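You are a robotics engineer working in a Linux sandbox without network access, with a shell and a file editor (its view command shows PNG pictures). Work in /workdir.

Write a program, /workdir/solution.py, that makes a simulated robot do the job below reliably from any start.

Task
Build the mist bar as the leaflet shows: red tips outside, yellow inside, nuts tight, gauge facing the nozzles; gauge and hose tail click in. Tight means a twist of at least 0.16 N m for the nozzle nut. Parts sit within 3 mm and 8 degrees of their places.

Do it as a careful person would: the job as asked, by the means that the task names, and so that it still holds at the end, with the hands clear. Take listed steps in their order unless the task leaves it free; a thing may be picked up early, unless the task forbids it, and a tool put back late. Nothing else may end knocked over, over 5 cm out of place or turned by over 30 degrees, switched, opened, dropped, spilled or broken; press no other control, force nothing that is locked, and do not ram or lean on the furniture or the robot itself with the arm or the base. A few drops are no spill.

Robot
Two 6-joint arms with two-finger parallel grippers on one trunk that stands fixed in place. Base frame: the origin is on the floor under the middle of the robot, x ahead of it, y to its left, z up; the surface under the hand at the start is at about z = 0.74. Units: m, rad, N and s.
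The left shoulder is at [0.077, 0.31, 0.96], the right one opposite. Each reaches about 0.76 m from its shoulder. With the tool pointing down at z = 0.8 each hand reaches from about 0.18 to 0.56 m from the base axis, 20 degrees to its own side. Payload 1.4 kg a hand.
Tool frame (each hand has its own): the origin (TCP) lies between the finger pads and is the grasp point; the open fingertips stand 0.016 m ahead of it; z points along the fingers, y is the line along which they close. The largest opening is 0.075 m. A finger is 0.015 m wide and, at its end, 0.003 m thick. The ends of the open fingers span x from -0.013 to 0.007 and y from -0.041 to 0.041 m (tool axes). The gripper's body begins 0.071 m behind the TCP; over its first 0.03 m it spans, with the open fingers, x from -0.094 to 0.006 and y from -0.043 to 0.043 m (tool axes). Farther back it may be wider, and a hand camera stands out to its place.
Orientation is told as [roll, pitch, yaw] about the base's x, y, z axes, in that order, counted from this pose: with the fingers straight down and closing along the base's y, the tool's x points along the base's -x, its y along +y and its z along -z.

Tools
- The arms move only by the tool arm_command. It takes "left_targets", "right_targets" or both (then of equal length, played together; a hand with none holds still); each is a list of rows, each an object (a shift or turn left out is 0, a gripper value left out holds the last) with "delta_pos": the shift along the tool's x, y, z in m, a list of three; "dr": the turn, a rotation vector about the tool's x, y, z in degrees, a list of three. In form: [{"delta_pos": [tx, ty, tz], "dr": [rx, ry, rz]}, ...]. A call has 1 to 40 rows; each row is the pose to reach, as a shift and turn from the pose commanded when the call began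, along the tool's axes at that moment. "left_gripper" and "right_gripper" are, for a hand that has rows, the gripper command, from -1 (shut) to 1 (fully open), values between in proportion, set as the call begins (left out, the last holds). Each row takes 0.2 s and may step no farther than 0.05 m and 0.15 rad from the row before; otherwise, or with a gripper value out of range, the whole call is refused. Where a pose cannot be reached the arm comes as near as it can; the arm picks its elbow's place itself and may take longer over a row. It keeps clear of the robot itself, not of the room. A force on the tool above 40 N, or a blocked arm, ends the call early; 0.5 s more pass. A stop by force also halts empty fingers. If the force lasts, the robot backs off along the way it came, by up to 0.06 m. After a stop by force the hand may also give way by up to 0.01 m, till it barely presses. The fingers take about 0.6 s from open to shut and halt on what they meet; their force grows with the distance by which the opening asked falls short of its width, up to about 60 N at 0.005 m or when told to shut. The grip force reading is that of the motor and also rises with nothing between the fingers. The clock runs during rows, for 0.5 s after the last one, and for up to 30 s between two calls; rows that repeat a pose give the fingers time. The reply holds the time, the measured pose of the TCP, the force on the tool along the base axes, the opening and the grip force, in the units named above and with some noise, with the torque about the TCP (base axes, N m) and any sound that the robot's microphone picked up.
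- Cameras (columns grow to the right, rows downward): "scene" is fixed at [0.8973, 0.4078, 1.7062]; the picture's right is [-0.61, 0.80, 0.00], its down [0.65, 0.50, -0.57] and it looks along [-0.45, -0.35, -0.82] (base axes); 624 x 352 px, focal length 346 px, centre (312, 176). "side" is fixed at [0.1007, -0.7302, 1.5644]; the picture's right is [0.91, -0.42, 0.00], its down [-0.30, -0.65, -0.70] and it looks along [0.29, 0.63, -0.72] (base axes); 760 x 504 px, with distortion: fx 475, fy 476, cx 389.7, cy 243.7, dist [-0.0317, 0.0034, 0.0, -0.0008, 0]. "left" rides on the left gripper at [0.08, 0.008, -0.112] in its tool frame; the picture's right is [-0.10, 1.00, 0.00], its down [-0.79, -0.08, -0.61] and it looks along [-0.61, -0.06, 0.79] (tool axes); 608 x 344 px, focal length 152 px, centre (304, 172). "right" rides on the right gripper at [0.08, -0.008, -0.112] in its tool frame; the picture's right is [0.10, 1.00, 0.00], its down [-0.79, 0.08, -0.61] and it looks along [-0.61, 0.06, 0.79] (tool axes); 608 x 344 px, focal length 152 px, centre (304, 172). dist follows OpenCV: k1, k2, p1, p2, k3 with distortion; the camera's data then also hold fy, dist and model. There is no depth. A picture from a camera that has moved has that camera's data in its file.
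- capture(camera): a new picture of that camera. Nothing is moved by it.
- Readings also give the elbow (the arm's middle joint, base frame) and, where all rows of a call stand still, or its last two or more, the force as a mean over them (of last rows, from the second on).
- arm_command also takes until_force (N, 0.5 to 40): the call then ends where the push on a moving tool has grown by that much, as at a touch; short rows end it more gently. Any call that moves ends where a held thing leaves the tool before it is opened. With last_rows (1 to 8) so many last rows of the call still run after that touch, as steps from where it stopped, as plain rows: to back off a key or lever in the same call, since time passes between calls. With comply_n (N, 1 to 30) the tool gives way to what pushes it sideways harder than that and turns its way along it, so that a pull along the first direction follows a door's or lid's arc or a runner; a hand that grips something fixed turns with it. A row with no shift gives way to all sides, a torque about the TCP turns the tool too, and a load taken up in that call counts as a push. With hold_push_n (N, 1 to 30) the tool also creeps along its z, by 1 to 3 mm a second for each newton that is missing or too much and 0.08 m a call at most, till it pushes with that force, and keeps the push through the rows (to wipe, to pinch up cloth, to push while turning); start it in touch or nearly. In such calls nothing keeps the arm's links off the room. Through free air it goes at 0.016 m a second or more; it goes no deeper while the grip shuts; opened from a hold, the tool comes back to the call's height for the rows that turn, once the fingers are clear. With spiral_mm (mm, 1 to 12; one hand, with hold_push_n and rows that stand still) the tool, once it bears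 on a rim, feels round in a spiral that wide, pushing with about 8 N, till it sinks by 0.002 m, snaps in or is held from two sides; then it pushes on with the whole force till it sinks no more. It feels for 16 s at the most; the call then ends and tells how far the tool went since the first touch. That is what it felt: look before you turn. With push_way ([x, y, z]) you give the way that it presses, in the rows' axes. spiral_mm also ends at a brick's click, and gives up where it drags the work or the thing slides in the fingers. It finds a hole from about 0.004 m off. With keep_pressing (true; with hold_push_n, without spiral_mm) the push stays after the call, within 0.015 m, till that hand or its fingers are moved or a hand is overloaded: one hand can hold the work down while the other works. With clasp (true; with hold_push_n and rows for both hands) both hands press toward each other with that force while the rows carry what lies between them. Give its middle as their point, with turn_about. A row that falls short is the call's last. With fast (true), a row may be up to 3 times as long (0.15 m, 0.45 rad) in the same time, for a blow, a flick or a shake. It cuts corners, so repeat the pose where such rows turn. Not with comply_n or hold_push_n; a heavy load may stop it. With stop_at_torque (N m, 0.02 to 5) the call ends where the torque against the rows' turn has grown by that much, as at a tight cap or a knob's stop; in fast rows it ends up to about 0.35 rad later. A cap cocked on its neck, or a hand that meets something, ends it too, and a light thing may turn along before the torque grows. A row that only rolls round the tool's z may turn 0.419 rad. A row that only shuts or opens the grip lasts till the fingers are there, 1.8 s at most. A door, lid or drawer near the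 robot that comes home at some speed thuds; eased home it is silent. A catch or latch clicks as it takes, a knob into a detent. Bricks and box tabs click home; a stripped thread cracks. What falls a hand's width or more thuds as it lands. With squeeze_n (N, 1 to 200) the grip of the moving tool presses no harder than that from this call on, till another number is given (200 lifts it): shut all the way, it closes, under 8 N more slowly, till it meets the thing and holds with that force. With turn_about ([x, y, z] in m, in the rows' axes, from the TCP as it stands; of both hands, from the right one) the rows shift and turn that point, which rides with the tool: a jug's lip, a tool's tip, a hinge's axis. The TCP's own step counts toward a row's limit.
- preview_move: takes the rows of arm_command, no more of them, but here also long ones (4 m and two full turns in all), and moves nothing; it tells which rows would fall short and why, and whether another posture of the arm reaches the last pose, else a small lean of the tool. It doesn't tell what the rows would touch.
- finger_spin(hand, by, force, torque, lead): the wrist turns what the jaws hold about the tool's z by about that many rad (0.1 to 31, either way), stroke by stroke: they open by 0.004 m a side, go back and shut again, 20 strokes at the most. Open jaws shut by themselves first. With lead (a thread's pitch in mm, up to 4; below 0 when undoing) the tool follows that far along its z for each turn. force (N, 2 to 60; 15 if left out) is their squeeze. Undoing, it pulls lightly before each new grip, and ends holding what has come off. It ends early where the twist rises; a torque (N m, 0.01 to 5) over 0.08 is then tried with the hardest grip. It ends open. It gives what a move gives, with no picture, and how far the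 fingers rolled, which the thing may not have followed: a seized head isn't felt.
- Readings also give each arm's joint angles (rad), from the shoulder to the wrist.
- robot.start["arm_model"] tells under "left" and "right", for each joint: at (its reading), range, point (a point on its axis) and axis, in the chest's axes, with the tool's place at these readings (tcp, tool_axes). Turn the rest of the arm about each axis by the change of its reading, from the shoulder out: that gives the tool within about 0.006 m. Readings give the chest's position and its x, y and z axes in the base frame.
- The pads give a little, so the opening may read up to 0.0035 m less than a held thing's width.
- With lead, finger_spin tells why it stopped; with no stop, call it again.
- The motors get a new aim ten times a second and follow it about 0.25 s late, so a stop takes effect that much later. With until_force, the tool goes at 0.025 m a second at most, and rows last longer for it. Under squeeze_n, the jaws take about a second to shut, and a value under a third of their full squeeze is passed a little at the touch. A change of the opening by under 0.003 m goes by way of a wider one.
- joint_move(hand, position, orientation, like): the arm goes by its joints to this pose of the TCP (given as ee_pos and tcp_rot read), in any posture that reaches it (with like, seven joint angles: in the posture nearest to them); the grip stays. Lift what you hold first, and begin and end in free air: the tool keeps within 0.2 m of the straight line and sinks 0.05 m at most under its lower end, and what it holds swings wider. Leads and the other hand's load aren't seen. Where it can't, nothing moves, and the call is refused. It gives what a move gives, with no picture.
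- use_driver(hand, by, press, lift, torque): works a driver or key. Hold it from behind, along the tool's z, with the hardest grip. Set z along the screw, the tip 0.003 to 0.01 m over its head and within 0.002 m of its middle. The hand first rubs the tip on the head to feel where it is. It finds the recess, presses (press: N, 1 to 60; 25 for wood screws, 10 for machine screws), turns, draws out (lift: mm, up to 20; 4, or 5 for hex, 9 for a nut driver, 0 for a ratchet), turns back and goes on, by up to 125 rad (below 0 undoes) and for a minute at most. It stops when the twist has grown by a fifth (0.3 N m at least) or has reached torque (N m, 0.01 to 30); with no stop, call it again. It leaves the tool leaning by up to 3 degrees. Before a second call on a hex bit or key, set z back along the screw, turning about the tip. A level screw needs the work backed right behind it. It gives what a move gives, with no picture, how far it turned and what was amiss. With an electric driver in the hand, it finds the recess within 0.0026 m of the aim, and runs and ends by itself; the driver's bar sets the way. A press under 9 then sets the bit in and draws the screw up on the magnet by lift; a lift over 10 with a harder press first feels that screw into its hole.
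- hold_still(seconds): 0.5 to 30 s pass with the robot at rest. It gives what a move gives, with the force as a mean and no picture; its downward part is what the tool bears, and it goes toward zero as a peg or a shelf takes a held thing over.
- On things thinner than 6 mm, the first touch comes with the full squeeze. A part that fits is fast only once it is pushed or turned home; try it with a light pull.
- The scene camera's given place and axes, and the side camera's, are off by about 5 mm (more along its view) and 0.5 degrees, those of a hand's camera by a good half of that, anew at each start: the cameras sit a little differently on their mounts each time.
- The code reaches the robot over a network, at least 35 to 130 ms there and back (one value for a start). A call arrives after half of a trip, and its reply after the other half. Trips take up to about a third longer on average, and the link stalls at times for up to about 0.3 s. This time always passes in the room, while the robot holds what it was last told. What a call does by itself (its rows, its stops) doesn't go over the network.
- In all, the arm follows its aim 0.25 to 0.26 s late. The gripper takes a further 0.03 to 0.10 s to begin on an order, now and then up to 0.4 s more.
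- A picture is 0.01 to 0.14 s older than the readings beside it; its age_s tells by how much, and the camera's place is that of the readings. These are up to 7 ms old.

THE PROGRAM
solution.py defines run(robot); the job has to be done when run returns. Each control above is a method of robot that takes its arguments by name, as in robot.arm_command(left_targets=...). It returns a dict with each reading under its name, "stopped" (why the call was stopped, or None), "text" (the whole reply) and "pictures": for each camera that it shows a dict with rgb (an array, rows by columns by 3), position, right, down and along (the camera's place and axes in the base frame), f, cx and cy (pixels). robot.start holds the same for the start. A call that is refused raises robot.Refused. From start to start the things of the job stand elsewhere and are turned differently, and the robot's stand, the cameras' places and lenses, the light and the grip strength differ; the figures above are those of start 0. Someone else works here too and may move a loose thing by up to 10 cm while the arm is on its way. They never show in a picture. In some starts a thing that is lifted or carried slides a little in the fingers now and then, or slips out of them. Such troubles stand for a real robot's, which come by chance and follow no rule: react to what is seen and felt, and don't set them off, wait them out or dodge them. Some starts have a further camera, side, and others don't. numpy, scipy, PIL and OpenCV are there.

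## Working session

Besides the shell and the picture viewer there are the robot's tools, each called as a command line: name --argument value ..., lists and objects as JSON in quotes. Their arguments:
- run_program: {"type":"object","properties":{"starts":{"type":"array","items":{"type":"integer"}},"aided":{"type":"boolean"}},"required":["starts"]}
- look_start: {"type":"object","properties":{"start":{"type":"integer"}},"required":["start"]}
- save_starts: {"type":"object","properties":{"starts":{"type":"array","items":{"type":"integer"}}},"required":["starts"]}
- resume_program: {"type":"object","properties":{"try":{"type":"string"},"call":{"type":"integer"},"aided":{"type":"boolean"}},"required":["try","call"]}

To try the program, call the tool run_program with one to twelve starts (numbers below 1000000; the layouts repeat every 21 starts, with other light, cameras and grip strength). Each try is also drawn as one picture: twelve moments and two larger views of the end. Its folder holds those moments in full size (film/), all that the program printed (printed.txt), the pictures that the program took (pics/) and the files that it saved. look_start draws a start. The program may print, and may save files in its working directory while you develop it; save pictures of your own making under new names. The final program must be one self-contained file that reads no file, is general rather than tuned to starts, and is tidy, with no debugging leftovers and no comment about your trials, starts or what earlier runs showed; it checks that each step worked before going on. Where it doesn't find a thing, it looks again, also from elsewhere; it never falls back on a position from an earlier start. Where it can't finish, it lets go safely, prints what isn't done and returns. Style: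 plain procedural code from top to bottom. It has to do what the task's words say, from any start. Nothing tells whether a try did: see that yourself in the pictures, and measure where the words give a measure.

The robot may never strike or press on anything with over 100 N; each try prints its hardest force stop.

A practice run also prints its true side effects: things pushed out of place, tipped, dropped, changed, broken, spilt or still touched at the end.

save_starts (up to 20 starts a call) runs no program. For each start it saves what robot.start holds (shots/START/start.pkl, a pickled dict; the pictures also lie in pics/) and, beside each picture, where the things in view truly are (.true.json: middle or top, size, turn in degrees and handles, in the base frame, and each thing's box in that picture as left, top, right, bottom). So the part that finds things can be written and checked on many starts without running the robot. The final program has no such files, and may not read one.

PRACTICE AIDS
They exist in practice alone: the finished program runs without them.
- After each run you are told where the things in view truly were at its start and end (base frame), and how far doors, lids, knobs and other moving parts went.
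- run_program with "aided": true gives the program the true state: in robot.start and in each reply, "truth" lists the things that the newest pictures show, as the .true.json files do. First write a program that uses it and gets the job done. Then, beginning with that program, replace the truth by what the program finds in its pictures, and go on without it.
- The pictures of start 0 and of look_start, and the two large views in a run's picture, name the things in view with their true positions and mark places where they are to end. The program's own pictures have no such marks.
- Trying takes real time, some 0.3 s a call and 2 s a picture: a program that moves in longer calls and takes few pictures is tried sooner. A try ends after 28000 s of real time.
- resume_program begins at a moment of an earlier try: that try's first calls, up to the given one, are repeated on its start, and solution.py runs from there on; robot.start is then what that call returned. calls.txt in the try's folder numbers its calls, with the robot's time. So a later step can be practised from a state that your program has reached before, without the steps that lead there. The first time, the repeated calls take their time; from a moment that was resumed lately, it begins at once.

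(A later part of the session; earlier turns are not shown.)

```bash
cd /workdir && cat src/a_base.py src/b_shapes.py
```

```text
"""Builds the mist bar: strainers, red and yellow tips, nuts, hose tail, gauge.

The manifold serves as the calibration target for both arms and all cameras.
Every loose part is found by its colour, measured from close by, carried (by way
of a free spot on the table if it must be turned or handed over) and felt into
its port.  Poses are 4 x 4 matrices; units are m, rad and N, shapes are in mm.
"""
import functools
import itertools
from types import SimpleNamespace as Record

import cv2
import numpy as np
from scipy.spatial.transform import Rotation


# ---------------------------------------------------------------- geometry

def norm(v):
    return np.linalg.norm(v, axis=-1)


def frame(p=(0, 0, 0), R=np.eye(3)):
    p = np.asarray(p, float)
    T = np.zeros(np.broadcast_shapes(p.shape[:-1], R.shape[:-2]) + (4, 4))
    T[..., :3, :3], T[..., :3, 3], T[..., 3, 3] = R, p, 1
    return T


def up(z):
    return frame(np.multiply.outer(z, [0, 0, 1]))


def turn(axis, angle):
    i, j = {"x": (1, 2), "y": (2, 0), "z": (0, 1)}[axis]
    T = np.zeros(np.shape(angle) + (4, 4)) + np.eye(4)
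    T[..., i, i] = T[..., j, j] = np.cos(angle)
    T[..., j, i] = np.sin(angle)
    T[..., i, j] = -T[..., j, i]
    return T


def inv(T):
    R = np.swapaxes(T[..., :3, :3], -1, -2)
    return frame(-(R @ T[..., :3, 3:])[..., 0], R)


def apply(T, points):
    return np.asarray(points) @ T[:3, :3].T + T[:3, 3]


def apply_all(poses, points):
    return points @ np.swapaxes(poses[..., :3, :3], -1, -2) + poses[..., None, :3, 3]


def shift(d):
    """Pose from a translation and a rotation vector."""
    return frame(d[..., :3], Rotation.from_rotvec(d[..., 3:]).as_matrix())


def unshift(T):
    return np.concatenate([T[..., :3, 3], Rotation.from_matrix(T[..., :3, :3]).as_rotvec()], -1)


def about(point, T):
    """The turn T, carried out about a point."""
    return frame(point) @ T @ frame(-np.asarray(point))


def lean(T):
    return np.arccos(np.clip(T[2, 2], -1, 1))


def spread(*sigmas):
    return np.diag(np.hstack(sigmas) ** 2)


def doubt_at(T, *sigmas):
    """Covariance of a body's pose, given along and about the axes of a frame T within it."""
    A = np.kron(np.eye(2), T[:3, :3])
    A[:3, 3:] = np.cross(T[:3, 3], T[:3, :3].T).T
    return A @ spread(*sigmas) @ A.T


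# ---------------------------------------------------------------- the arms

HANDS = ("left", "right")
BASE = {"left": np.array([.06, .3, .96]), "right": np.array([.06, -.3, .96])}
UPPER, FORE, CRANK = .264, np.hypot(.245, .06), np.arctan2(.06, .245)
FLANGE = turn("y", np.pi / 2) @ frame([.044, 0, .1664])
LOW = np.array([-2.583, -1.535, CRANK + .04, -1.535, -1.535, -2.059])
HIGH = np.array([2.583, 2.059, 3.054, 1.535, 1.535, 2.059])
STIFFNESS = np.array([80, 80, 80, 10, 10, 10.])
FRICTION = np.array([6, 14, 13, 12, 8, 7]) / 1e3    # how far a joint trails its command
DOWN = np.diag([-1., 1, -1, 1])
PINCH = .011                                        # grasp point, ahead of the TCP


def forward(hand, q):
    return (frame(BASE[hand]) @ turn("z", q[..., 0]) @ frame([.02, 0, 0]) @ turn("y", q[..., 1])
            @ up(UPPER) @ turn("y", q[..., 2] - np.pi / 2) @ frame([.245, 0, .06])
            @ turn("y", q[..., 3]) @ frame([.074, 0, 0]) @ turn("z", -q[..., 4])
            @ turn("x", q[..., 5]) @ FLANGE)


def inverse(hand, T):
    """Joint angles for tool poses; beyond reach the elbow comes out under its limit."""
    wrist = T @ inv(FLANGE)
    p = wrist[..., :3, 3] - BASE[hand]
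    swing = np.arctan2(p[..., 1], p[..., 0])
    M = turn("z", -swing) @ wrist
    pitch = np.arctan2(-M[..., 2, 0], M[..., 0, 0])
    r = norm(p[..., :2]) - .02 - .074 * np.cos(pitch)
    z = p[..., 2] + .074 * np.sin(pitch)
    c = (r * r + z * z - UPPER ** 2 - FORE ** 2) / (2 * UPPER * FORE)
    bend = np.arccos(np.clip(c, -1, 1))
    shoulder = np.arctan2(r, z) - np.arctan2(FORE * np.sin(bend), UPPER + FORE * np.cos(bend))
    return np.stack([swing, shoulder, bend + CRANK, pitch - shoulder - bend - CRANK + np.pi / 2,
                     -np.arcsin(np.clip(M[..., 1, 0], -1, 1)),
                     np.arctan2(-M[..., 1, 2], M[..., 1, 1])], -1)


def jacobian(hand, q):
    """Motion of the tool, in its own axes, for each joint."""
    return unshift(inv(forward(hand, q)) @ forward(hand, q + 1e-6 * np.eye(6))).T * 1e6


def pinch(point, heading, tilt):
    """Tool pose with its grasp point at point, leaning by tilt toward heading."""
    return frame(point) @ turn("z", heading) @ turn("y", -tilt) @ DOWN @ up(-PINCH)


def bearing(hand, point):
    return np.arctan2(point[1] - BASE[hand][1], point[0] - BASE[hand][0])


def finger(side, gap):
    """Corners of a finger in the tool frame."""
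    return np.array([(x, side * (gap / 2 + y), z)
                     for back, thick, z in ((-.004, .003, .016), (-.094, .03, -.071))
                     for x in (back, .007) for y in (0, thick)])


# ---------------------------------------------------------------- shapes

def rod(radius, z0, z1, colour=None, x=0, y=0, bores=(0, 0)):
    return Record(T=frame(np.array([x, y, (z0 + z1) / 2]) / 1e3), round=True, colour=colour,
                  half=np.array([radius, radius, (z1 - z0) / 2]) / 1e3, bores=bores)


def block(x, y, half_x, half_y, z0, z1, colour=None):
    return Record(T=frame(np.array([x, y, (z0 + z1) / 2]) / 1e3), round=False, colour=colour,
                  half=np.array([half_x, half_y, (z1 - z0) / 2]) / 1e3, bores=None)


def placed(T, solids):
    return [Record(**{**vars(s), "T": T @ s.T}) for s in solids]


def corners(solids):
    square = np.array(list(itertools.product((-1, 1), repeat=3)))
    ring = np.array([(np.cos(a), np.sin(a), z) for a in np.arange(12) * np.pi / 6 for z in (-1, 1)])
    return np.vstack([apply(s.T, (ring if s.round else square) * s.half) for s in solids])


def distance(solid, points):
    """Signed distance of points from a solid."""
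    p = np.abs(apply(inv(solid.T), points))
    if solid.round:
        d = np.stack([np.hypot(p[..., 0], p[..., 1]), p[..., 2]], -1) - solid.half[1:]
    else:
        d = p - solid.half
    return norm(np.maximum(d, 0)) + np.minimum(d.max(-1), 0)


def entry(solids, eye, rays):
    """Where rays from eye enter each solid, in units of their length; inf where they miss."""
    T, h = np.array([s.T for s in solids]), np.array([s.half for s in solids])[..., None] - 2e-4
    R = np.swapaxes(T[:, :3, :3], 1, 2)
    o, d = R @ (eye - T[:, :3, 3])[..., None], R @ rays.T + 1e-12
    a, b = (-h - o) / d, (h - o) / d
    near, far = np.minimum(a, b).max(1), np.maximum(a, b).min(1)
    A, B, C = ((u * v)[:, :2].sum(1) for u, v in ((d, d), (d, o), (o, o)))
    radius = np.array([[s.half[0] - 2e-4 if s.round else 9] for s in solids])
    root = np.sqrt(np.maximum(B * B - A * (C - radius ** 2), 0))
    near, far = np.maximum(near, (-B - root) / A), np.minimum(far, (root - B) / A)
    return np.where(far > np.maximum(near, 0), near, np.inf)


TABLE = .74
NOZZLES = (-87, -29, 29, 87)
MANIFOLD = ([block(0, -21, 119, 17, 12, 44), block(0, 47, 80.6, 16, 12, 44),
             block(0, 13.5, 11.7, 17.5, 16, 39),
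             block(-98, 0, 16, 67, 0, 10), block(98, 0, 16, 67, 0, 10),
             rod(10.5, 44, 60, "yellow", -58, 47, (4.7, 0)),
             rod(12, 44, 55.7, None, 58, 47), rod(13, 55.7, 60, "blue", 58, 47, (6.6, 0))]
            + [rod(11.5, 44, 58.4, "yellow", x, -21) for x in NOZZLES]
            + [rod(9.5, 58.4, 70, None, x, -21, (6, 0)) for x in NOZZLES])
LEAFLET = placed(turn("x", np.radians(60)), [block(0, 150, 210, 150, 0, 3)])
BOARD = [block(0, 0, 128, 133, 0, 8)]
HOLDERS = ([rod(11.5, 8, 18, None, 0, 30, (6.5, 0))],
           [rod(9.5, 8, 21, None, 0, 85, (5, 0))]
           + [rod(11, 8, 18, None, x, -85, (6, 0)) for x in (-90, -30, 30, 90)]
           + [rod(9.5, 8, 12, None, x, -7, (4.5, 0)) for x in (-90, -30, 30, 90)])


def spray_tip(colour):
    return Record(body=[rod(4.1, .6, 4, colour), rod(8.5, 4, 6.5, colour), rod(5.25, 6.5, 17.9, colour)],
                  colour=colour, mark=.009, hold=.016, widths=[.011], lying=103,
                  rims=[.004], rest=0, play=.001)


# A part's origin is its foot.  mark: height of its coloured bulk; hold: height of the grasp;
# widths: the openings at which it is held; lying: its lean when it lies; play: how far off it
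# still enters its port.  Heights above its seat: rims, where a miss stops it; rest, where it sits.
KINDS = {
    "strainer": Record(body=[rod(5.5, 1, 22), rod(8.25, 22, 30.8, "green", bores=(4.8, 0))],
                       colour="green", mark=.0265, hold=.0265, widths=[.0165], lying=83,
                       rims=[.022], rest=0, play=.0012),
    "red tip": spray_tip("red"),
    "yellow tip": spray_tip("yellow"),
    "nut": Record(body=[rod(14, 0, 22, "black", bores=(6.3, 10))],
                  colour="black", mark=.011, hold=.014, widths=[.028], lying=90,
                  rims=[.011, .019], rest=.005, play=.0015),
    "hose tail": Record(body=[rod(6, 0, 14), rod(12, 14, 32, "blue"), rod(5, 32, 56)],
                        colour="blue", mark=.023, hold=.026, widths=[.0225], lying=90,
                        rims=[.014], rest=0, play=.0012),
    "gauge": Record(body=[rod(4.5, 0, 14, "yellow"), block(0, 0, 7, 7, 14, 29, "yellow")]
                    + placed(up(.054) @ turn("x", np.pi / 2), [rod(25, -11, 11)]),
                    colour="yellow", mark=.018, hold=.057, widths=[.0216, .049], lying=90,
                    rims=[.014], rest=0, play=.001),
}

# The leaflet's steps in their order: a kind of part and its seat on the manifold.
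STEPS = [(kind, frame(np.array([x, y, z]) / 1e3)) for kind, xs, y, z in (
    ("strainer", NOZZLES, -21, 48), ("red tip", (-87, 87), -21, 75),
    ("yellow tip", (-29, 29), -21, 75), ("nut", NOZZLES, -21, 63),
    ("hose tail", (58,), 47, 46), ("gauge", (-58,), 47, 46)) for x in xs]
```

```bash
cd /workdir && cat src/c_see.py src/d_calib.py
```

```text
# ---------------------------------------------------------------- pictures

OPPONENT = np.array([[.33, .33, .33], [1.5, -1.5, 0], [.75, .75, -1.5]], np.float32)


def ramp(x, zero, one):
    return np.clip((x - zero) / (one - zero), 0, 1)


def colour_maps(rgb):
    """How well each pixel agrees with each colour, from 0 to 1."""
    log = np.log(rgb + 8)
    a, b = log[..., 0] - log[..., 1], log[..., 1] - log[..., 2]
    wood = (a + b > .33) & (np.abs(a - .23) < .14) & (np.abs(b - .3) < .14)
    if wood.mean() > .05:                           # the table top gives the white balance
        a, b = a - np.median(a[wood]) + .23, b - np.median(b[wood]) + .3
    light = rgb.max(-1)
    around = cv2.medianBlur(cv2.resize(light, None, fx=.25, fy=.25).astype(np.uint8), 21)
    shade = light / (cv2.resize(around, light.shape[::-1]) + np.float32(5))
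    return {"green": ramp(a, -.12, -.38) * ramp(b, 0, .12),
            "red": ramp(a, .5, .85) * ramp(b - a, .1, -.2),
            "yellow": ramp(b, .55, .85) * ramp(a, -.15, 0) * ramp(b - a, .05, .25),
            "blue": ramp(b, -.15, -.4) * ramp(a, .05, -.1),
            "black": ramp(shade, .62, .42) * ramp(np.abs(a) + np.abs(b), .65, .4),
            "wood": ramp(a + b, .32, .42) * ramp(a, .5, .4) * ramp(b, .6, .5)}


def develop(camera, picture):
    """A view: a picture free of distortion, its colour maps and its camera's data."""
    K = np.array([[picture["f"], 0, picture["cx"] - .5],
                  [0, picture.get("fy", picture["f"]), picture["cy"] - .5], [0, 0, 1]])
    rgb = np.ascontiguousarray(picture["rgb"])
    if picture.get("dist") is not None:
        rgb = cv2.undistort(rgb, K, np.array(picture["dist"], float))
    smooth = cv2.GaussianBlur(rgb.astype(np.float32), (0, 0), .6)
    U, _, V = np.linalg.svd(np.array([picture[k] for k in ("right", "down", "along")]).T)
    return Record(camera=camera, K=K, told=frame(picture["position"], U @ V),
                  rgb=rgb,  #D
                  tones=smooth @ OPPONENT.T, maps=colour_maps(smooth),
                  free=np.ones(rgb.shape[:2], np.float32))


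def pixels(view, points):
    """Pixel positions of points that are given in the camera's frame."""
    return points @ view.K[:2].T / np.maximum(points[..., 2:], 1e-3)


def rays(view, uv):
    return np.concatenate([uv, np.ones_like(uv[..., :1])], -1) @ (
        view.pose[:3, :3] @ np.linalg.inv(view.K)).T


def sample(image, uv, method=cv2.INTER_LINEAR):
    if not uv.size:
        return np.zeros(uv.shape[:-1] + image.shape[2:])
    flat = uv.reshape(len(uv), -1, 2).astype(np.float32)
    values = cv2.remap(image, flat, None, method, borderMode=cv2.BORDER_REPLICATE)
    return values.reshape(uv.shape[:-1] + image.shape[2:])


def in_sight(view, points):
    """Which points, given in the world, fall on usable pixels."""
    seen = apply(inv(view.pose), points)
    uv = pixels(view, seen)
    inside = (uv > 2).all(-1) & (uv < np.array(view.free.shape[::-1]) - 3).all(-1)
    return inside & (seen[..., 2] > .015) & (sample(view.free, uv) > .5)


def within(view, mask):
    """The same view with other usable pixels."""
    return Record(**{**vars(view), "free": mask})


def blot(view, mask, points):
    """Clears the outline of points, given in the camera's frame, from a mask."""
    ahead, behind = points[points[:, 2] > .02], points[points[:, 2] <= .02]
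    cuts = [a + (b - a) * (a[2] - .02) / (a[2] - b[2]) for a in ahead for b in behind]
    if len(ahead):
        uv = np.round(pixels(view, np.vstack([ahead] + cuts))).astype(np.int32)
        cv2.fillConvexPoly(mask, cv2.convexHull(uv), 0)


def evenly(count):
    n = max(1, round(count))
    return (np.arange(n) + .5) / n * 2 - 1


@functools.cache
def solid_edges(half, bores, step):
    """Samples of a solid's edges: place, direction, and the normals of the two faces there."""
    rows, axes = [], np.eye(3)
    if bores is None:
        for i, sj, sk in itertools.product(range(3), (-1, 1), (-1, 1)):
            u, v = sj * axes[i - 1], sk * axes[i - 2]
            rows += [((u + v + s * axes[i]) * half, axes[i], u, v) for s in evenly(1.4 * half[i] / step)]
    for end, bore in zip((axes[2], -axes[2]), bores or ()):
        for radius in (half[0], bore / 1e3) if bore else half[:1]:
            for a in evenly(max(10, 2 * np.pi * radius / step)) * np.pi:
                out = np.array([np.cos(a), np.sin(a), 0])
                rows.append((radius * out + end * half, np.cross(end, out), end,
                             out if radius == half[0] else end))
    return np.array(rows)


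def outline(view, solids, others):
    """Visible edge points of solids: places, pixels, outward normals and inner colours."""
    eye, to_camera, rows = view.pose[:3, 3], inv(view.pose), []
    for solid in solids:
        middle, R, h = solid.T[:3, 3], solid.T[:3, :3], solid.half
        pixel = (middle - eye) @ view.pose[:3, 2] / view.K[0, 0]
        step = round(max(min(2 * pixel, .008), .0016, h.max() / 30), 3)
        edges, e = solid_edges(tuple(h), solid.bores, step), (eye - middle) @ R
        faces = (((e - edges[:, :1]) * edges[:, 2:]).sum(2) > 0).sum(1)
        p, d, rim = edges[faces > 0, 0], edges[faces > 0, 1], faces[faces > 0] == 1
        if solid.round:
            aside = np.arccos(h[0] / max(np.hypot(e[0], e[1]), h[0]))
            limbs = [(h[0] * np.cos(a), h[0] * np.sin(a), h[2] * s) for s in evenly(2 * h[2] / step)
                     for a in np.arctan2(e[1], e[0]) + np.array([-aside, aside])]
            p, d = np.vstack([p, limbs]), np.vstack([d, [(0, 0, 1)] * len(limbs)])
            rim = np.append(rim, [True] * len(limbs))
        rows.append((p @ R.T + middle, d @ R.T, p @ R.T, np.where(rim, solid.colour or "any", "")))
    p, d, out, colour = (np.concatenate(column) for column in zip(*rows))
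    keep = in_sight(view, p) & (entry(solids + others, eye, p - eye) > 1).all(0)
    uv, ahead, outer = pixels(view, apply(to_camera, np.stack([p, p + 1e-4 * d, p + .01 * out])))
    normal = (ahead - uv)[:, ::-1] * [1, -1]
    normal *= (np.sign(((outer - uv) * normal).sum(1) + 1e-15) / (norm(normal) + 1e-12))[:, None]
    return p[keep], uv[keep], normal[keep], colour[keep]


def edge_evidence(view, uv, normal, colour, reach):
    """Offsets and strengths of the picture's edges along each normal."""
    s = np.arange(-np.ceil(reach) - 1.5, np.ceil(reach) + 1.6, .5)
    line = uv[:, None] + s[:, None] * normal[:, None]
    tones = sample(view.tones, line, cv2.INTER_CUBIC)
    slope = norm(tones[:, 3:-1] - tones[:, 1:-3])
    a, b, c = slope[:, :-2], slope[:, 1:-1], slope[:, 2:]
    peak = (b > a) & (b >= c)
    strength = peak * b * b / (b * b + 64)
    for name in set(colour) & set(view.maps):
        inside = sample(view.maps[name], line[colour == name])
        strength[colour == name] *= np.clip(1.5 * inside[:, :-6], .15, 1)
    return s[3:-3] + peak * .25 * (a - c) / np.minimum(a - 2 * b + c, -1e-6), strength


def fit(views, body, T, doubt, widths, others=(), start=None):
    """Moves a body from the pose T, of covariance doubt, onto the edges in the views.

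    widths are the matching tolerances in pixels, from coarse to fine.  A seventh unknown
    is how far blur swells the silhouette.  score tells what share of it found an edge."""
    prior, stiffness = T, np.diag([0] * 6 + [8.])
    stiffness[:6, :6] = np.linalg.inv(doubt)
    T, d = T if start is None else start, np.zeros(7)
    for width in widths:
        rows = []
        for view in views:
            p, uv, normal, colour = outline(view, placed(T, body), list(others))
            if len(p):
                to_camera = inv(view.pose)
                c = apply(to_camera, p)
                g = np.c_[normal, -(normal * c[:, :2]).sum(1) / c[:, 2]] * view.K[0, 0] / c[:, 2:]
                g = g @ (to_camera @ T)[:3, :3]
                rows.append((np.c_[g, np.cross(apply(inv(T), p), g), colour != ""],
                             *edge_evidence(view, uv, normal, colour, 2.5 * width)))
        if not rows:
            return Record(T=prior, doubt=doubt, score=0, count=0)
        J, offset, strength = (np.concatenate(column) for column in zip(*rows))
        d[:6], pull = 0, stiffness[:, :6] @ unshift(inv(prior) @ T)
        for _ in range(6):
            match = strength * np.exp(-.5 * ((offset - (J @ d)[:, None]) / width) ** 2)
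            total = match.sum(1)
            weight = 1 / (total + .25) / max(width, 1) ** 2
            left = np.linalg.inv(J.T * (weight * total) @ J + stiffness)
            d = left @ (J.T @ (weight * (match * offset).sum(1)) - pull)
        T = T @ shift(d[:6])
    return Record(T=T, doubt=left[:6, :6], score=match.max(1).mean(), count=len(J))


# ---------------------------------------------------------------- calibration
# One Kalman filter holds, for each arm, its joint offsets, base pose and camera mount;
# the mounts of the fixed cameras; and the manifold's place and turn on the table.

SLOT = {"left": slice(0, 18), "right": slice(18, 36), "scene": slice(36, 42),
        "side": slice(42, 48), "manifold": slice(48, 51)}
ARM_DOUBT = np.array([10, 25, 10, 55, 55, 55, 14, 10, 6, 6, 20, 1, 2, 2, 4, 5, 5, 5]) / 1e3
CAMERA_DOUBT = np.repeat([.008, .01], 3)
PLACE_DOUBT = np.array([.2, .2, 1])
SHAKE = np.repeat([.0007, .004], 3)                 # of a hand camera, from view to view
MARKS = np.array([(x, -21, 55) for x in NOZZLES] + [(-58, 47, 55), (58, 47, 58)]) / 1e3
MARK_COLOURS = ["yellow"] * 5 + ["blue"]
FINGERTIP = np.array([(5, 0, 16), (5, 1.8, 16), (-4, 0, 16), (7, 6.5, -4), (-19, 0, -4)]) / 1e3


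def tool_pose(x, hand, q):
    error = x[..., SLOT[hand]]
    return about(BASE[hand], shift(error[..., 6:12])) @ forward(hand, q + error[..., :6])


def joints_for(w, hand, T):
    error = w.x[SLOT[hand]]
    return inverse(hand, about(BASE[hand], inv(shift(error[6:12]))) @ T) - error[:6]


def tool(w, hand):
    return tool_pose(w.x, hand, w.arm[hand].q)


def camera_pose(x, view):
    T = tool_pose(x, view.camera, view.q) @ view.mount if view.camera in HANDS else view.told
    return T @ shift(x[..., SLOT[view.camera]][..., -6:])


def manifold_pose(x):
    place = x[..., SLOT["manifold"]]
    return frame(place * [1, 1, 0] + [0, 0, TABLE]) @ turn("z", place[..., 2])


def blobs(view, colour):
    mask = (view.maps[colour] * view.free > .5).astype(np.uint8)
    _, _, stats, middles = cv2.connectedComponentsWithStats(
        cv2.morphologyEx(mask, cv2.MORPH_CLOSE, np.ones((3, 3))))
    return middles[1:][stats[1:, cv2.CC_STAT_AREA] >= 4]


def on_level(view, uv, z):
    d = rays(view, uv)
    return view.pose[:3, 3] + d * (z - view.pose[2, 3]) / np.minimum(d[..., 2:], -1e-3)


def spot_manifold(view):
    """Rough poses of the manifold, from the pattern of its brass and blue ports."""
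    uv = [blobs(view, colour) for colour in MARK_COLOURS]
    spots = [on_level(view, u, TABLE + MARKS[0, 2]) @ [1, 1j, 0] for u in uv]
    marks, guesses = MARKS @ [1, 1j, 0], []
    if not all(map(len, spots)):
        return []
    for i, j in itertools.combinations(range(6), 2):
        gain = (spots[j] - spots[i][:, None]) / (marks[j] - marks[i])
        for a, b in np.argwhere(np.abs(np.abs(gain) - 1.05) < .35):
            misses = [np.abs(spots[k] - spots[i][a] - gain[a, b] * (marks[k] - marks[i]))
                      for k in range(6)]
            trust = np.exp(-(np.array([m.min() for m in misses]) / .01) ** 2)
            if trust.sum() > 3.6:
                guesses.append((trust, np.array([u[m.argmin()] for u, m in zip(uv, misses)]),
                                spots[i][a] - gain[a, b] * marks[i], np.angle(gain[a, b])))
    poses = []
    for trust, seen, middle, yaw in sorted(guesses, key=lambda g: -g[0].sum())[:20]:
        T, d = frame([middle.real, middle.imag, TABLE]) @ turn("z", yaw), np.zeros(6)
        prior = np.linalg.inv(spread(.1, .1, .02, .06, .06, .3))
        for _ in range(4):
            near = inv(view.pose) @ T @ shift(d + 1e-6 * np.eye(7, 6))
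            e = ((pixels(view, apply_all(near, MARKS)) - seen) * trust[:, None]).reshape(7, -1)
            J = (e[:6] - e[6]).T * 1e6
            d -= np.linalg.solve(J.T @ J + prior, J.T @ e[6] + prior @ d)
        if all(np.abs(T @ shift(d) - other).max() > .1 for other in poses):
            poses.append(T @ shift(d))
    return poses[:3]


def expectation(w, x, view):
    """The manifold's pose in a view, its Jacobian in the filter's state, and its covariance."""
    states = x + 1e-6 * np.eye(len(x) + 1, len(x))
    seen = inv(camera_pose(states, view)) @ manifold_pose(states)
    H = unshift(inv(seen[-1]) @ seen[:-1]).T * 1e6
    shake = H[:, SLOT[view.camera]][:, -6:] * SHAKE
    return seen[-1], H, H @ w.P @ H.T + shake @ shake.T


def calibrate(w, view, search=False):
    """Measures the manifold in a view and updates the filter; False if it is not made out."""
    view.pose = camera_pose(w.x, view)
    state, place = w.x.copy(), SLOT["manifold"]
    w.P[place, place] += spread(.0003, .0003, .001)
    doubt = expectation(w, state, view)[2]
    tries = [(manifold_pose(state), doubt)]
    tries += [(T, spread([.01] * 3, [.05] * 3)) for T in (spot_manifold(view) if search else [])]
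    best = Record(score=.3, T=None)
    for T, prior in tries:
        if in_sight(view, apply(T, MARKS)).sum() < 3:
            continue
        found = fit([view], MANIFOLD, T, prior, (3, 2, 1.2, .7), placed(T, fitted_solids(w)))
        marks = apply(found.T, MARKS)
        uv = pixels(view, apply(inv(view.pose), marks))
        there = np.array([sample(cv2.dilate(view.maps[c], np.ones((7, 7))), u[None])[0] > .5
                          for c, u in zip(MARK_COLOURS, uv)])[in_sight(view, marks)]
        if found.score > best.score + .02 and there.sum() >= max(2, .6 * len(there)):
            best = found
    if best.T is None:
        log("   cal", view.camera, "none")  #D
        return False
    seen, step = inv(view.pose) @ best.T, unshift(inv(manifold_pose(state)) @ best.T)
    log("   cal", view.camera, "%.2f" % best.score, best.count, (step * 1e3).round(1), "chi %.0f" % (step @ np.linalg.solve(doubt, step)))  #D
    if step @ np.linalg.solve(doubt + best.doubt, step) > 60:
        state[place] = *best.T[:2, 3], np.arctan2(best.T[1, 0], best.T[0, 0])
        w.P[place], w.P[:, place] = 0, 0
        w.P[place, place] = spread(PLACE_DOUBT)
    w.x = state
    for _ in range(3):
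        expected, H, doubt = expectation(w, w.x, view)
        gain = w.P @ H.T @ np.linalg.inv(doubt + 3 * best.doubt)
        w.x = state + gain @ (unshift(inv(expected) @ seen) + H @ (w.x - state))
    w.P -= gain @ H @ w.P
    w.P = (w.P + w.P.T) / 2
    view.pose = camera_pose(w.x, view)
    view.manifold, view.on_manifold = view.pose @ seen, inv(seen)
    return True


def calibrate_fingers(w, views):
    """Tells the filter where a hand camera sees its own fingertips, in the mean of its views."""
    view, hand, steps = views[0], views[0].camera, np.arange(-200, 200) / 10
    states = w.x + 1e-6 * np.eye(len(w.x) + 1, len(w.x))
    from_tool = inv(view.mount @ shift(states[:, SLOT[hand]][:, -6:]))
    due = pixels(view, apply_all(from_tool, FINGERTIP[:1]))[:, 0]
    light = sample(np.mean([v.tones[..., 0] for v in views], 0),
                   due[-1] + np.stack(np.meshgrid(steps, steps), -1), cv2.INTER_CUBIC)
    shape = np.ones_like(light)
    for side in (-1, 1):
        uv = pixels(view, apply(from_tool[-1], (FINGERTIP + [0, w.arm[hand].gap / 2, 0]) * [1, side, 1]))
        cv2.fillConvexPoly(shape, cv2.convexHull(np.round((uv - due[-1]) * 10 + 200).astype(np.int32)), 0)
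    _, score, _, corner = cv2.minMaxLoc(cv2.matchTemplate(
        light, cv2.GaussianBlur(shape, (0, 0), 8)[160:270, 90:310], cv2.TM_CCOEFF_NORMED))
    log("   fingers", hand, round(score, 2), np.array(corner) / 10 - [9, 16])  #D
    if score > .75:
        H = (due[:-1] - due[-1]).T * 1e6
        gain = w.P @ H.T @ np.linalg.inv(H @ w.P @ H.T + spread(.1, .1))
        w.x = w.x + gain @ (np.array(corner) / 10 - [9, 16])
        w.P -= gain @ H @ w.P


def fitted_solids(w):
    """The parts that are in their ports, in the manifold's frame."""
    return [s for kind, seat in w.fitted.values() for s in placed(seat, KINDS[kind].body)]
```

```bash
cd /workdir && cat src/e_move.py src/f_survey.py
```

```text
# ---------------------------------------------------------------- moving

TRUNK = [block(0, 0, 135, 420, 860, 905), rod(70, 0, 1500)] + [
    rod(50, 905, 1000, None, 60, y) for y in (-300, 300)]
RUN_UP = np.array([.012, 0, 0, 0, .015, .015])
SIDE = {"left": 1, "right": -1}


def hand_shape(w, hand, gap, load=True):
    """Spheres that outline a hand with its camera and its load: rows of x, y, z, radius."""
    spheres = []
    for side, s in itertools.product((-1, 1), (0, .07, .16, .28, .43, .6, .8, 1)):
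        tip, root = finger(side, gap).reshape(2, 2, 2, 3)
        back, front = tip + s * (root - tip)
        spheres += [(*p, .004 * s) for p in np.linspace(back, front, int(3 + 4 * s)).reshape(-1, 3)]
    spheres += [(x, y, -.085, .017) for x in (-.08, -.056, -.032, -.008) for y in (-.03, 0, .03)]
    spheres += [(-.044, 0, z, .038) for z in (-.11, -.14, -.17)]
    spheres += [(x, 0, -.112, .012) for x in (0, .02, .04, .06)]
    spheres += [(.088, .008 * SIDE[hand], -.122, .018)]
    part = w.arm[hand].part
    if load and part:
        spheres += [(*p, 0) for p in corners(placed(part.grasp, KINDS[part.kind].body))]
    return np.array(spheres)


def obstacles(w, without=None):
    solids = TRUNK + w.furniture + placed(manifold_pose(w.x), MANIFOLD + fitted_solids(w))
    return solids + [s for p in w.parts if p is not without for s in placed(p.T, KINDS[p.kind].body)]


def clearance(poses, shape, solids):
    """Free room, up to 3 cm, round a shape at each of the poses."""
    points = apply_all(poses, shape[:, :3]).reshape(-1, 3)
    order = np.argsort(points[:, 1])
    ys, room = points[order, 1], points[:, 2] - TABLE
    for solid in solids:
        middle, reach = solid.T[:3, 3], np.abs(solid.T[:3, :3]) @ solid.half + .06
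        near = order[slice(*np.searchsorted(ys, [middle[1] - reach[1], middle[1] + reach[1]]))]
        near = near[(np.abs(points[near] - middle) < reach).all(1)]
        if len(near):
            room[near] = np.minimum(room[near], distance(solid, points[near]))
    return np.minimum((room.reshape(*poses.shape[:-2], len(shape)) - shape[:, 3]).min(-1), .03)


def leeway(q):
    """How far joint angles are from their limits."""
    return np.minimum(q - LOW, HIGH - q).min(-1)


def explain(hand, told, q):
    """The joint angles near the coarse reading q that give the finer reading of the pose."""
    scale = np.repeat([1e4, 2.5e3], 3)
    J = jacobian(hand, q) * scale[:, None]
    error = unshift(inv(forward(hand, q)) @ told) * scale
    return q + np.linalg.solve(J.T @ J + np.eye(6) / .0015 ** 2, J.T @ error)


def read(w, reply):
    w.reply = reply
    w.heard += str(reply.get("heard") or "")
    for hand, arm in w.arm.items():
        q = np.array(reply[hand + "_joint angles"])[[0, 1, 3, 4, 5, 6]] - [0, 0, 0, 0, np.pi / 2, 0]
        q[[0, 4, 5]] *= -SIDE[hand]
        turned = Rotation.from_euler("xyz", reply[hand + "_tcp_rot"]).as_matrix()
        arm.told = frame(reply[hand + "_ee_pos"], turned) @ DOWN
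        arm.q, arm.gap = explain(hand, arm.told, q), reply[hand + "_finger_gap"]


def command(w, hand, aims, opening=None, **options):
    """Sends joint aims as rows; False if the arm was stopped or fell short."""
    arm, rows = w.arm[hand], []
    for a, b in zip([arm.aim] + list(aims), aims):
        for n in itertools.count(1):
            q = np.clip(np.linspace(a, b, n + 1), LOW + .002, HIGH - .002)
            T = forward(hand, q)
            steps = unshift(inv(T[:-1]) @ T[1:])
            if norm(steps[:, :3]).max() < .04 and norm(steps[:, 3:]).max() < .135:
                break
        rows += list(q[1:])
    if opening is not None:
        options[hand + "_gripper"] = opening / .0375 - 1
    for k in range(0, len(rows), 40):
        q = np.array(rows[k:k + 40])
        options[hand + "_targets"] = [
            {"delta_pos": d[:3].tolist(), "dr": np.degrees(d[3:]).tolist()}
            for d in unshift(inv(forward(hand, arm.aim)) @ forward(hand, q))]
        try:
            read(w, w.robot.arm_command(**options))
        except w.robot.Refused:
            log("   REFUSED", sys.exc_info()[1])  #D
            return False
        arm.aim = q[-1]
        note_call(w, hand, options)  #D
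        if w.reply["stopped"] or any("out of reach" in key for key in w.reply):
            arm.aim, arm.adrift, arm.load = arm.q, True, 0
            return False
    return True


def anchor(w, hand):
    """Makes the commanded pose known again, as it is not after a stop."""
    arm, reply = w.arm[hand], w.reply
    aim = arm.q
    T = forward(hand, aim) @ DOWN
    try:
        read(w, w.robot.joint_move(
            hand=hand, position=T[:3, 3].tolist(), like=list(reply[hand + "_joint angles"]),
            orientation=Rotation.from_matrix(T[:3, :3]).as_euler("xyz").tolist()))
        arm.aim, arm.adrift = aim, bool(w.reply["stopped"])
    except w.robot.Refused:
        arm.adrift = True
    log("   anchor", hand, arm.adrift, ((arm.q - aim) * 1e3).round(1))  #D


def follow(w, hand, path, opening=None, exact=False, load=0, **options):
    """Leads the joints along a path, each aimed ahead by as much as it is known to trail."""
    arm = w.arm[hand]
    lead, last, way, aims = arm.aim - arm.q - arm.load, arm.q, np.full(6, -1), [arm.aim]
    for q in path:
        moves = np.abs(q - last) > 7e-4
        way = np.where(moves, q > last, way)
        lead = np.where(moves, arm.trail[way, range(6)], lead)
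        last = np.where(moves, q, last)
        aims.append(q + lead + load)
    if exact:
        aims[-1:] = aims[-1] + np.outer([.55, .28, .1, 0], aims[-2] - aims[-1])
    arm.load = load
    arrived = command(w, hand, aims[1:], opening, **options)
    note_follow(w, hand, path, lead, way, exact)  #D
    if arrived and exact and not np.any(load):
        j = np.flatnonzero(way >= 0)
        arm.trail[way[j], j] = np.clip(lead + .3 * np.clip(path[-1] - arm.q, -.008, .008), -.03, .03)[j]
    return arrived


def inch(w, hand, step, extra=0):
    """Moves some joints by a small step, while the others rest in the middle of their friction."""
    arm = w.arm[hand]
    lead = arm.trail.mean(0) + np.sign(step) * (np.diff(arm.trail, axis=0)[0] / 2 + extra)
    arm.load = 0
    return command(w, hand, [arm.q + lead + share * step for share in (.6, 1)])


def nudge(w, hand, point, goal):
    """Brings a point of the tool to a goal close by, by three joints; returns the miss."""
    joints, step, extra = [1, 3, 4], np.zeros(6), np.full(6, -.002)
    for attempt in range(9):
        T, J = tool(w, hand), jacobian(hand, w.arm[hand].q)[:, joints]
        J, miss = T[:3, :3] @ (J[:3] + np.cross(J[3:].T, point).T), goal - apply(T, point)
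        need = np.linalg.solve(J, miss)
        far = np.abs(need) * norm(J.T) > np.array([.0007, .0005, .0004]) * (1 + attempt / 8)
        if not far.any() or attempt == 8 or w.arm[hand].adrift:
            break
        extra[joints] += .5 * np.clip(need * np.sign(step[joints]), -.006, .003)
        step[joints] = far * need
        inch(w, hand, step, extra)
    log("     nudge", attempt, (miss * 1e3).round(1), (extra[joints] * 1e3).round(1))  #D
    return norm(miss)


def within_limits(w, hand, poses):
    return list(np.clip(joints_for(w, hand, poses), LOW, HIGH))


def vertical(w, hand, T, z0, z1, step):
    """Joint path from z0 to z1 above the pose T."""
    heights = np.linspace(z0, z1, int(np.ceil(abs(z1 - z0) / step + 1e-6)) + 1)[1:]
    return within_limits(w, hand, up(heights) @ T)


def run_up(w, hand, T):
    """A short joint path into T that always takes up the joints' play from the same side."""
    shares = np.array([1, 1, .7, .4, 0])
    return list(within_limits(w, hand, up(.007 * shares) @ T) + np.outer(shares, RUN_UP))


def rise(w, hand, height, opening=None, step=.01):
    return follow(w, hand, vertical(w, hand, tool(w, hand), 0, height, step), opening)


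def grip(w, hand, opening, rows=3, **options):
    """Eases the arm where it stands and works the fingers; returns their opening."""
    arm = w.arm[hand]
    arm.load = 0
    command(w, hand, [arm.q + arm.trail.mean(0)] * rows, opening, **options)
    return arm.gap


def raised(w, hand, q, height):
    """Joint angles that lift the tool from where q has it, drawn in if it must be."""
    T = tool_pose(w.x, hand, q)
    back = np.outer([0, .01, .03, .06, .1], [-np.cos(q[0]), -np.sin(q[0]), 0])
    options = joints_for(w, hand, frame(back) @ up(height) @ T)
    return np.clip(options[np.argmax(options[:, 2] >= min(q[2], LOW[2]) - 1e-6)], LOW, HIGH)


def travel(w, hand, T, opening=None):
    """Takes a hand to the pose T along the lowest way that is clear."""
    arm = w.arm[hand]
    if w.busy not in (None, hand):
        park(w, w.busy)
    w.busy = hand
    if arm.adrift:
        anchor(w, hand)
    ending, solids = run_up(w, hand, T), obstacles(w)
    shape, ways = hand_shape(w, hand, max(arm.gap, opening or 0)), []
    ends = np.array([arm.q, ending[0]])
    poses = tool_pose(w.x, hand, ends)
    need = min(.016, clearance(poses, shape, solids).min() - .002)
    for level in poses[:, 2, 3].min() + np.array([0, .02, .04, .06, .08, .11, .15, .2]):
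        a, b = (raised(w, hand, q, max(0, level - z)) for q, z in zip(ends, poses[:, 2, 3]))
        tucked = np.r_[(a[0] + b[0]) / 2, 0, 1.7, .9, 0, 0]
        for way in ([a, a, b], [a, a, tucked, b])[:1 + (len(ways) > 4)]:
            stops = [arm.q] + way + ending[:1]
            dense = np.vstack([np.linspace(p, q, int(np.abs(p - q).max() / .025) + 2)
                               for p, q in zip(stops, stops[1:])])
            ways.append((clearance(tool_pose(w.x, hand, dense), shape, solids).min(), way))
        room, way = max(ways, key=lambda entry: entry[0])
        if room >= need:
            break
    if room < max(need, .002): log("   TIGHT way", hand, round(room, 4), round(need, 4))  #D
    return follow(w, hand, way[1:] + ending[1:] if np.allclose(way[-1], ending[0], atol=1e-3)
                  else way + ending, opening, exact=True)


def watch_pose(hand, swing, radius, height, tilt):
    swing *= SIDE[hand]
    return pinch([*BASE[hand][:2] + radius * np.array([np.cos(swing), np.sin(swing)]),
                  TABLE + height], swing, tilt)


def park(w, hand):
    travel(w, hand, watch_pose(hand, .7, .26, .21, .1))
    w.busy = None


def look(w, camera, search=False):
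    """Takes a picture, and refines the calibration if the manifold shows in it."""
    view = develop(camera, w.robot.capture(camera=camera)["pictures"][camera])
    view.manifold, view.bare = None, view.free
    if camera in HANDS:
        arm = w.arm[camera]
        view.mount = arm.mount
        view.q = arm.q = explain(camera, view.told @ inv(arm.mount), arm.q)
        from_tool = inv(camera_pose(w.x, view)) @ tool(w, camera)
        palm = corners([block(-44, 0, 52, 55, -100, -69), rod(33, -140, -100, None, -44)])
        for points in (finger(-1, arm.gap), finger(1, arm.gap), palm):
            blot(view, view.bare, apply(from_tool, points))
        view.free = cv2.erode(view.bare, np.ones((7, 7)))
        for solid in placed(arm.part.grasp, KINDS[arm.part.kind].body) if arm.part else []:
            blot(view, view.free, apply(from_tool, corners([solid])))
    note_view(w, view)  #D
    calibrate(w, view, search)
    return view


# ---------------------------------------------------------------- finding things

CELL = .004
GRID = np.stack(np.meshgrid(np.arange(.1, 1, CELL), np.arange(-.85, .85, CELL), [TABLE]), -1)[:, :, 0]
ON_TABLE = spread(.008, .008, .001, .003, .003, .04)


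def from_above(views, colours, height):
    """For each colour, the share of the views that show it at a height over each cell."""
    points, total, votes = GRID + [0, 0, height], 200., dict.fromkeys(colours, 0.)
    for view in views:
        seen = apply(inv(view.pose), points)
        uv, weight = pixels(view, seen), in_sight(view, points) * view.K[0, 0] / norm(seen)
        total = total + weight
        for colour in colours:
            votes[colour] = votes[colour] + weight * sample(view.maps[colour], uv)
    return {colour: (vote / total).astype(np.float32) for colour, vote in votes.items()}


def peaks(score, apart, least, most):
    """Cells of a map that are the best within a distance, the best first."""
    score, found = score.copy(), []
    while score.max() > least and len(found) < most:
        found.append(np.unravel_index(score.argmax(), score.shape))
        score[norm(GRID - GRID[found[-1]]) < apart] = -np.inf
    return found


def footprints(wood, patches, yaws, least):
    """Poses at which patches (weight, x0, x1, y0, y1) of bare and covered table fit best."""
    span = np.arange(-70, 71) * CELL
    across, along = np.meshgrid(span, span)
    scores = []
    for yaw in yaws:
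        x, y = across * np.cos(yaw) + along * np.sin(yaw), along * np.cos(yaw) - across * np.sin(yaw)
        masks = [(x > x0) & (x < x1) & (y > y0) & (y < y1) for _, x0, x1, y0, y1 in patches]
        kernel = sum(patch[0] * mask / mask.sum() for patch, mask in zip(patches, masks))
        scores.append(cv2.filter2D(wood, -1, kernel, borderType=cv2.BORDER_CONSTANT))
    best = np.argmax(scores, 0)
    return [frame(GRID[cell]) @ turn("z", yaws[best[cell]])
            for cell in peaks(np.max(scores, 0), .08, least, 6)]


def find_furniture(w, views):
    """Finds the table's outline, the leaflet, and the two boards with their holders."""
    wood = from_above(views, ["wood"], .004)["wood"]
    _, labels, stats, _ = cv2.connectedComponentsWithStats((wood > .6).astype(np.uint8))
    bare = labels == 1 + stats[1:, cv2.CC_STAT_AREA].argmax()
    hull = cv2.convexHull(cv2.findNonZero(bare.astype(np.uint8)))
    top = cv2.fillConvexPoly(np.zeros(bare.shape, np.uint8), hull, 1)
    w.table = cv2.distanceTransform(top, cv2.DIST_L2, 5) * CELL     # distance from its edge

    patches = [(1, -.21, .21, -.02, 0), (-1.6, -.21, .21, 0, .03),
               (.3, -.23, -.21, 0, .02), (.3, .21, .23, 0, .02)]
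    leaflets = [fit(views, LEAFLET, T, 2 * ON_TABLE, (5, 3, 2, 1.2))
                for T in footprints(wood, patches, np.radians(np.arange(-160, -20, 2.5)), .4)]
    w.leaflet = placed(max(leaflets, key=lambda f: f.score).T, LEAFLET) if leaflets else []

    w.furniture, w.boards = list(w.leaflet), []
    patches = [(-1, -.13, .13, -.13, .13)]
    for a, b in ((.13, .15), (-.15, -.13)):
        patches += [(.25, a, b, -.13, .13), (.25, -.13, .13, a, b)]
    boards = [fit(views, BOARD, T, ON_TABLE, (3, 2, 1.2))
              for T in footprints(wood, patches, np.radians(np.arange(0, 90, 3)), .3)]
    for board in sorted(boards, key=lambda b: -b.score):
        middle = board.T[:3, 3]
        if (board.score > .35 and all(distance(s, middle) > .09 for s in w.boards)
                and all(distance(s, middle + [0, 0, .17]) > .1 for s in w.leaflet)):
            options = [(fit(views, BOARD + rings, T, ON_TABLE / 9, (1,)), rings)
                       for T in board.T @ turn("z", np.arange(4) * np.pi / 2) for rings in HOLDERS]
            board, rings = max(options, key=lambda o: (o[0].score - .2) * o[0].count)
            w.boards += placed(board.T, BOARD)
            w.furniture += placed(board.T, BOARD + rings)
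    log("furniture", len(w.leaflet), len(w.boards), len(w.furniture))  #D


def surface(w, point):
    on_board = any(distance(s, np.array([*point[:2], TABLE + .004])) < 0 for s in w.boards)
    return TABLE + .008 * on_board


def underside(kind, T):
    return min(T[2, 3], corners(placed(T, KINDS[kind].body))[:, 2].min())


def resting(w, kind, point, yaw, tipped=0):
    """Pose of a part, tipped by so many degrees, that rests with its mark over a point."""
    T = turn("z", yaw) @ turn("x", np.radians(tipped)) @ up(-KINDS[kind].mark)
    return frame([*point[:2], surface(w, point) - underside(kind, T)]) @ T


def mark(part):
    return apply(part.T, [0, 0, KINDS[part.kind].mark])


def window(view, point, radius):
    """Pixels of a round patch about a point, and their distance from it in radii."""
    seen = apply(inv(view.pose), point)
    u = np.cross(seen, [0, 1, 0])
    axes = np.array([u, np.cross(seen, u)])
    steps = np.stack(np.meshgrid(*[np.linspace(-1, 1, 41)] * 2), -1).reshape(-1, 2)
    steps = steps[norm(steps) <= 1]
    patch = seen + radius * steps @ (axes / norm(axes)[:, None])
    usable = in_sight(view, apply(view.pose, patch))
    return pixels(view, patch)[usable], norm(steps)[usable]


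def colour_middle(views, colour, point):
    """Triangulates the middle of the patch of a colour that lies near a point."""
    for radius in (.026, .02, .02):
        A, b = np.eye(3) * .02, point * .02
        for view in views:
            uv, off = window(view, point, radius)
            weight = sample(view.maps[colour], uv) * (1 - off ** 4)
            if weight.sum() > 20:
                d = rays(view, weight @ uv / weight.sum())
                across = np.eye(3) - np.outer(d, d) / (d @ d)
                A, b = A + across, b + across @ view.pose[:3, 3]
        point = np.linalg.solve(A, b)
    return point


def overlap(views, kind, T, others):
    """How well the colour that a part would show at T matches the views, from 0 to 1."""
    spec, shares = KINDS[kind], []
    solids = placed(T, spec.body)
    for view in views:
        uv, _ = window(view, apply(T, [0, 0, spec.mark]), .024 if kind == "nut" else .02)
        if len(uv):
            depth = entry(solids + others, view.pose[:3, 3], rays(view, uv))
            first = np.where(np.isfinite(depth.min(0)), depth.argmin(0), -1)
            due = np.isin(first, [i for i, s in enumerate(solids) if s.colour == spec.colour])
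            shown = sample(view.maps[spec.colour], uv)
            shares.append((2 * shown[due].sum(), due.sum() + shown[due | (first < 0)].sum()))
    both, either = np.sum(shares + [(0, 30)], 0)
    return both / either


def screens(w, views, point, without=None):
    """The solids that may hide something at a point from the views."""
    sight = np.vstack([np.linspace(point, view.pose[:3, 3], 30) for view in views])
    return [s for s in obstacles(w, without) if distance(s, sight).min() < .025]


def locate(w, kind, views, point, without=None):
    """Finds how a part near a point stands, leans or lies."""
    spec, others = KINDS[kind], screens(w, views, point, without)
    point, yaws = colour_middle(views, spec.colour, point), np.arange(12) * np.pi / 6
    perched = min(distance(s, point) for s in placed(manifold_pose(w.x), MANIFOLD)) < .03
    ways = [(yaw, 0, .02, 0) for yaw in yaws[:6 if kind == "gauge" else 1]]
    ways += [(yaw, spec.lying, .06, .04) for yaw in yaws]
    if kind != "gauge":
        ways += [(0, 180, .02, .06)] + [(yaw, 40, .3, .07) for yaw in yaws[::2]]
    results = []
    for yaw, tipped, wobble, unlikely in ways:
        T = resting(w, kind, point, yaw, tipped)
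        start = up(point[2] - apply(T, [0, 0, spec.mark])[2]) @ T
        doubt = doubt_at(inv(start) @ frame(point), .005, .005, .005, wobble, wobble, .25)
        found = fit(views, spec.body, start if perched else T, doubt, (3, 1.8, 1), others, start)
        found.kind, found.overlap = kind, overlap(views, kind, found.T, others)
        afloat = underside(kind, found.T) - surface(w, point)
        afloat = min(afloat, 0) if perched else afloat
        found.merit = found.score + found.overlap - unlikely - min(.2, 1500 * afloat ** 2)
        found.upright, found.troubles = tipped == 0 and not perched, []
        results.append(found)
    return max(results, key=lambda found: found.merit)


def find_parts(w, views, wanted):
    """Finds the loose parts; wanted lists the kind of each."""
    manifold, masked = placed(manifold_pose(w.x), MANIFOLD + fitted_solids(w)), []
    for view in views:
        free = np.ones_like(view.free)
        for solid in w.leaflet + [s for s in manifold if s.round or s.colour]:
            blot(view, free, apply(inv(view.pose), corners([solid])))
        masked.append(within(view, view.free * cv2.erode(free, np.ones((3, 3)))))
    colours, heights = sorted({KINDS[kind].colour for kind in wanted}), np.arange(.008, .06, .009)
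    layers, found, w.parts = [from_above(masked, colours, h) for h in heights], [], []
    for colour in colours:
        blur, tried = 2 if colour == "black" else 1, []
        votes = np.array([cv2.GaussianBlur(layer[colour], (0, 0), blur) for layer in layers])
        for cell in peaks(votes.max(0) * (w.table > 0), .02, .08, 50):
            point = GRID[cell] + [0, 0, heights[votes.argmax(0)[cell]]]
            seen = [(view, apply(inv(view.pose), [point])) for view in masked if in_sight(view, [point])]
            seen.sort(key=lambda s: -s[0].K[0, 0] / norm(s[1][0])
                      * (.2 + sample(s[0].maps[colour], pixels(*s))[0]))
            best = [view for view, _ in seen[:4]]
            point = colour_middle(best, colour, point)
            if len(best) > 1 and len(tried) < 14 and all(norm(point - p) > .012 for p in tried):
                tried.append(point)
                found += [locate(w, kind, best, point) for kind in sorted(set(wanted))
                          if KINDS[kind].colour == colour]
    DBG.found = found  #D
    for part in sorted(found, key=lambda p: -p.merit - (p.kind == "hose tail")):
        taken = manifold + [s for p in w.parts for s in placed(p.T, KINDS[p.kind].body)]
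        if (part.merit > .7 and sum(p.kind == part.kind for p in w.parts) < wanted.count(part.kind)
                and min(distance(s, mark(part)) for s in taken) > .003
                and all(kind != part.kind or norm(mark(part) - p) > .012 for kind, p in w.mirages)):
            w.parts.append(part)
```

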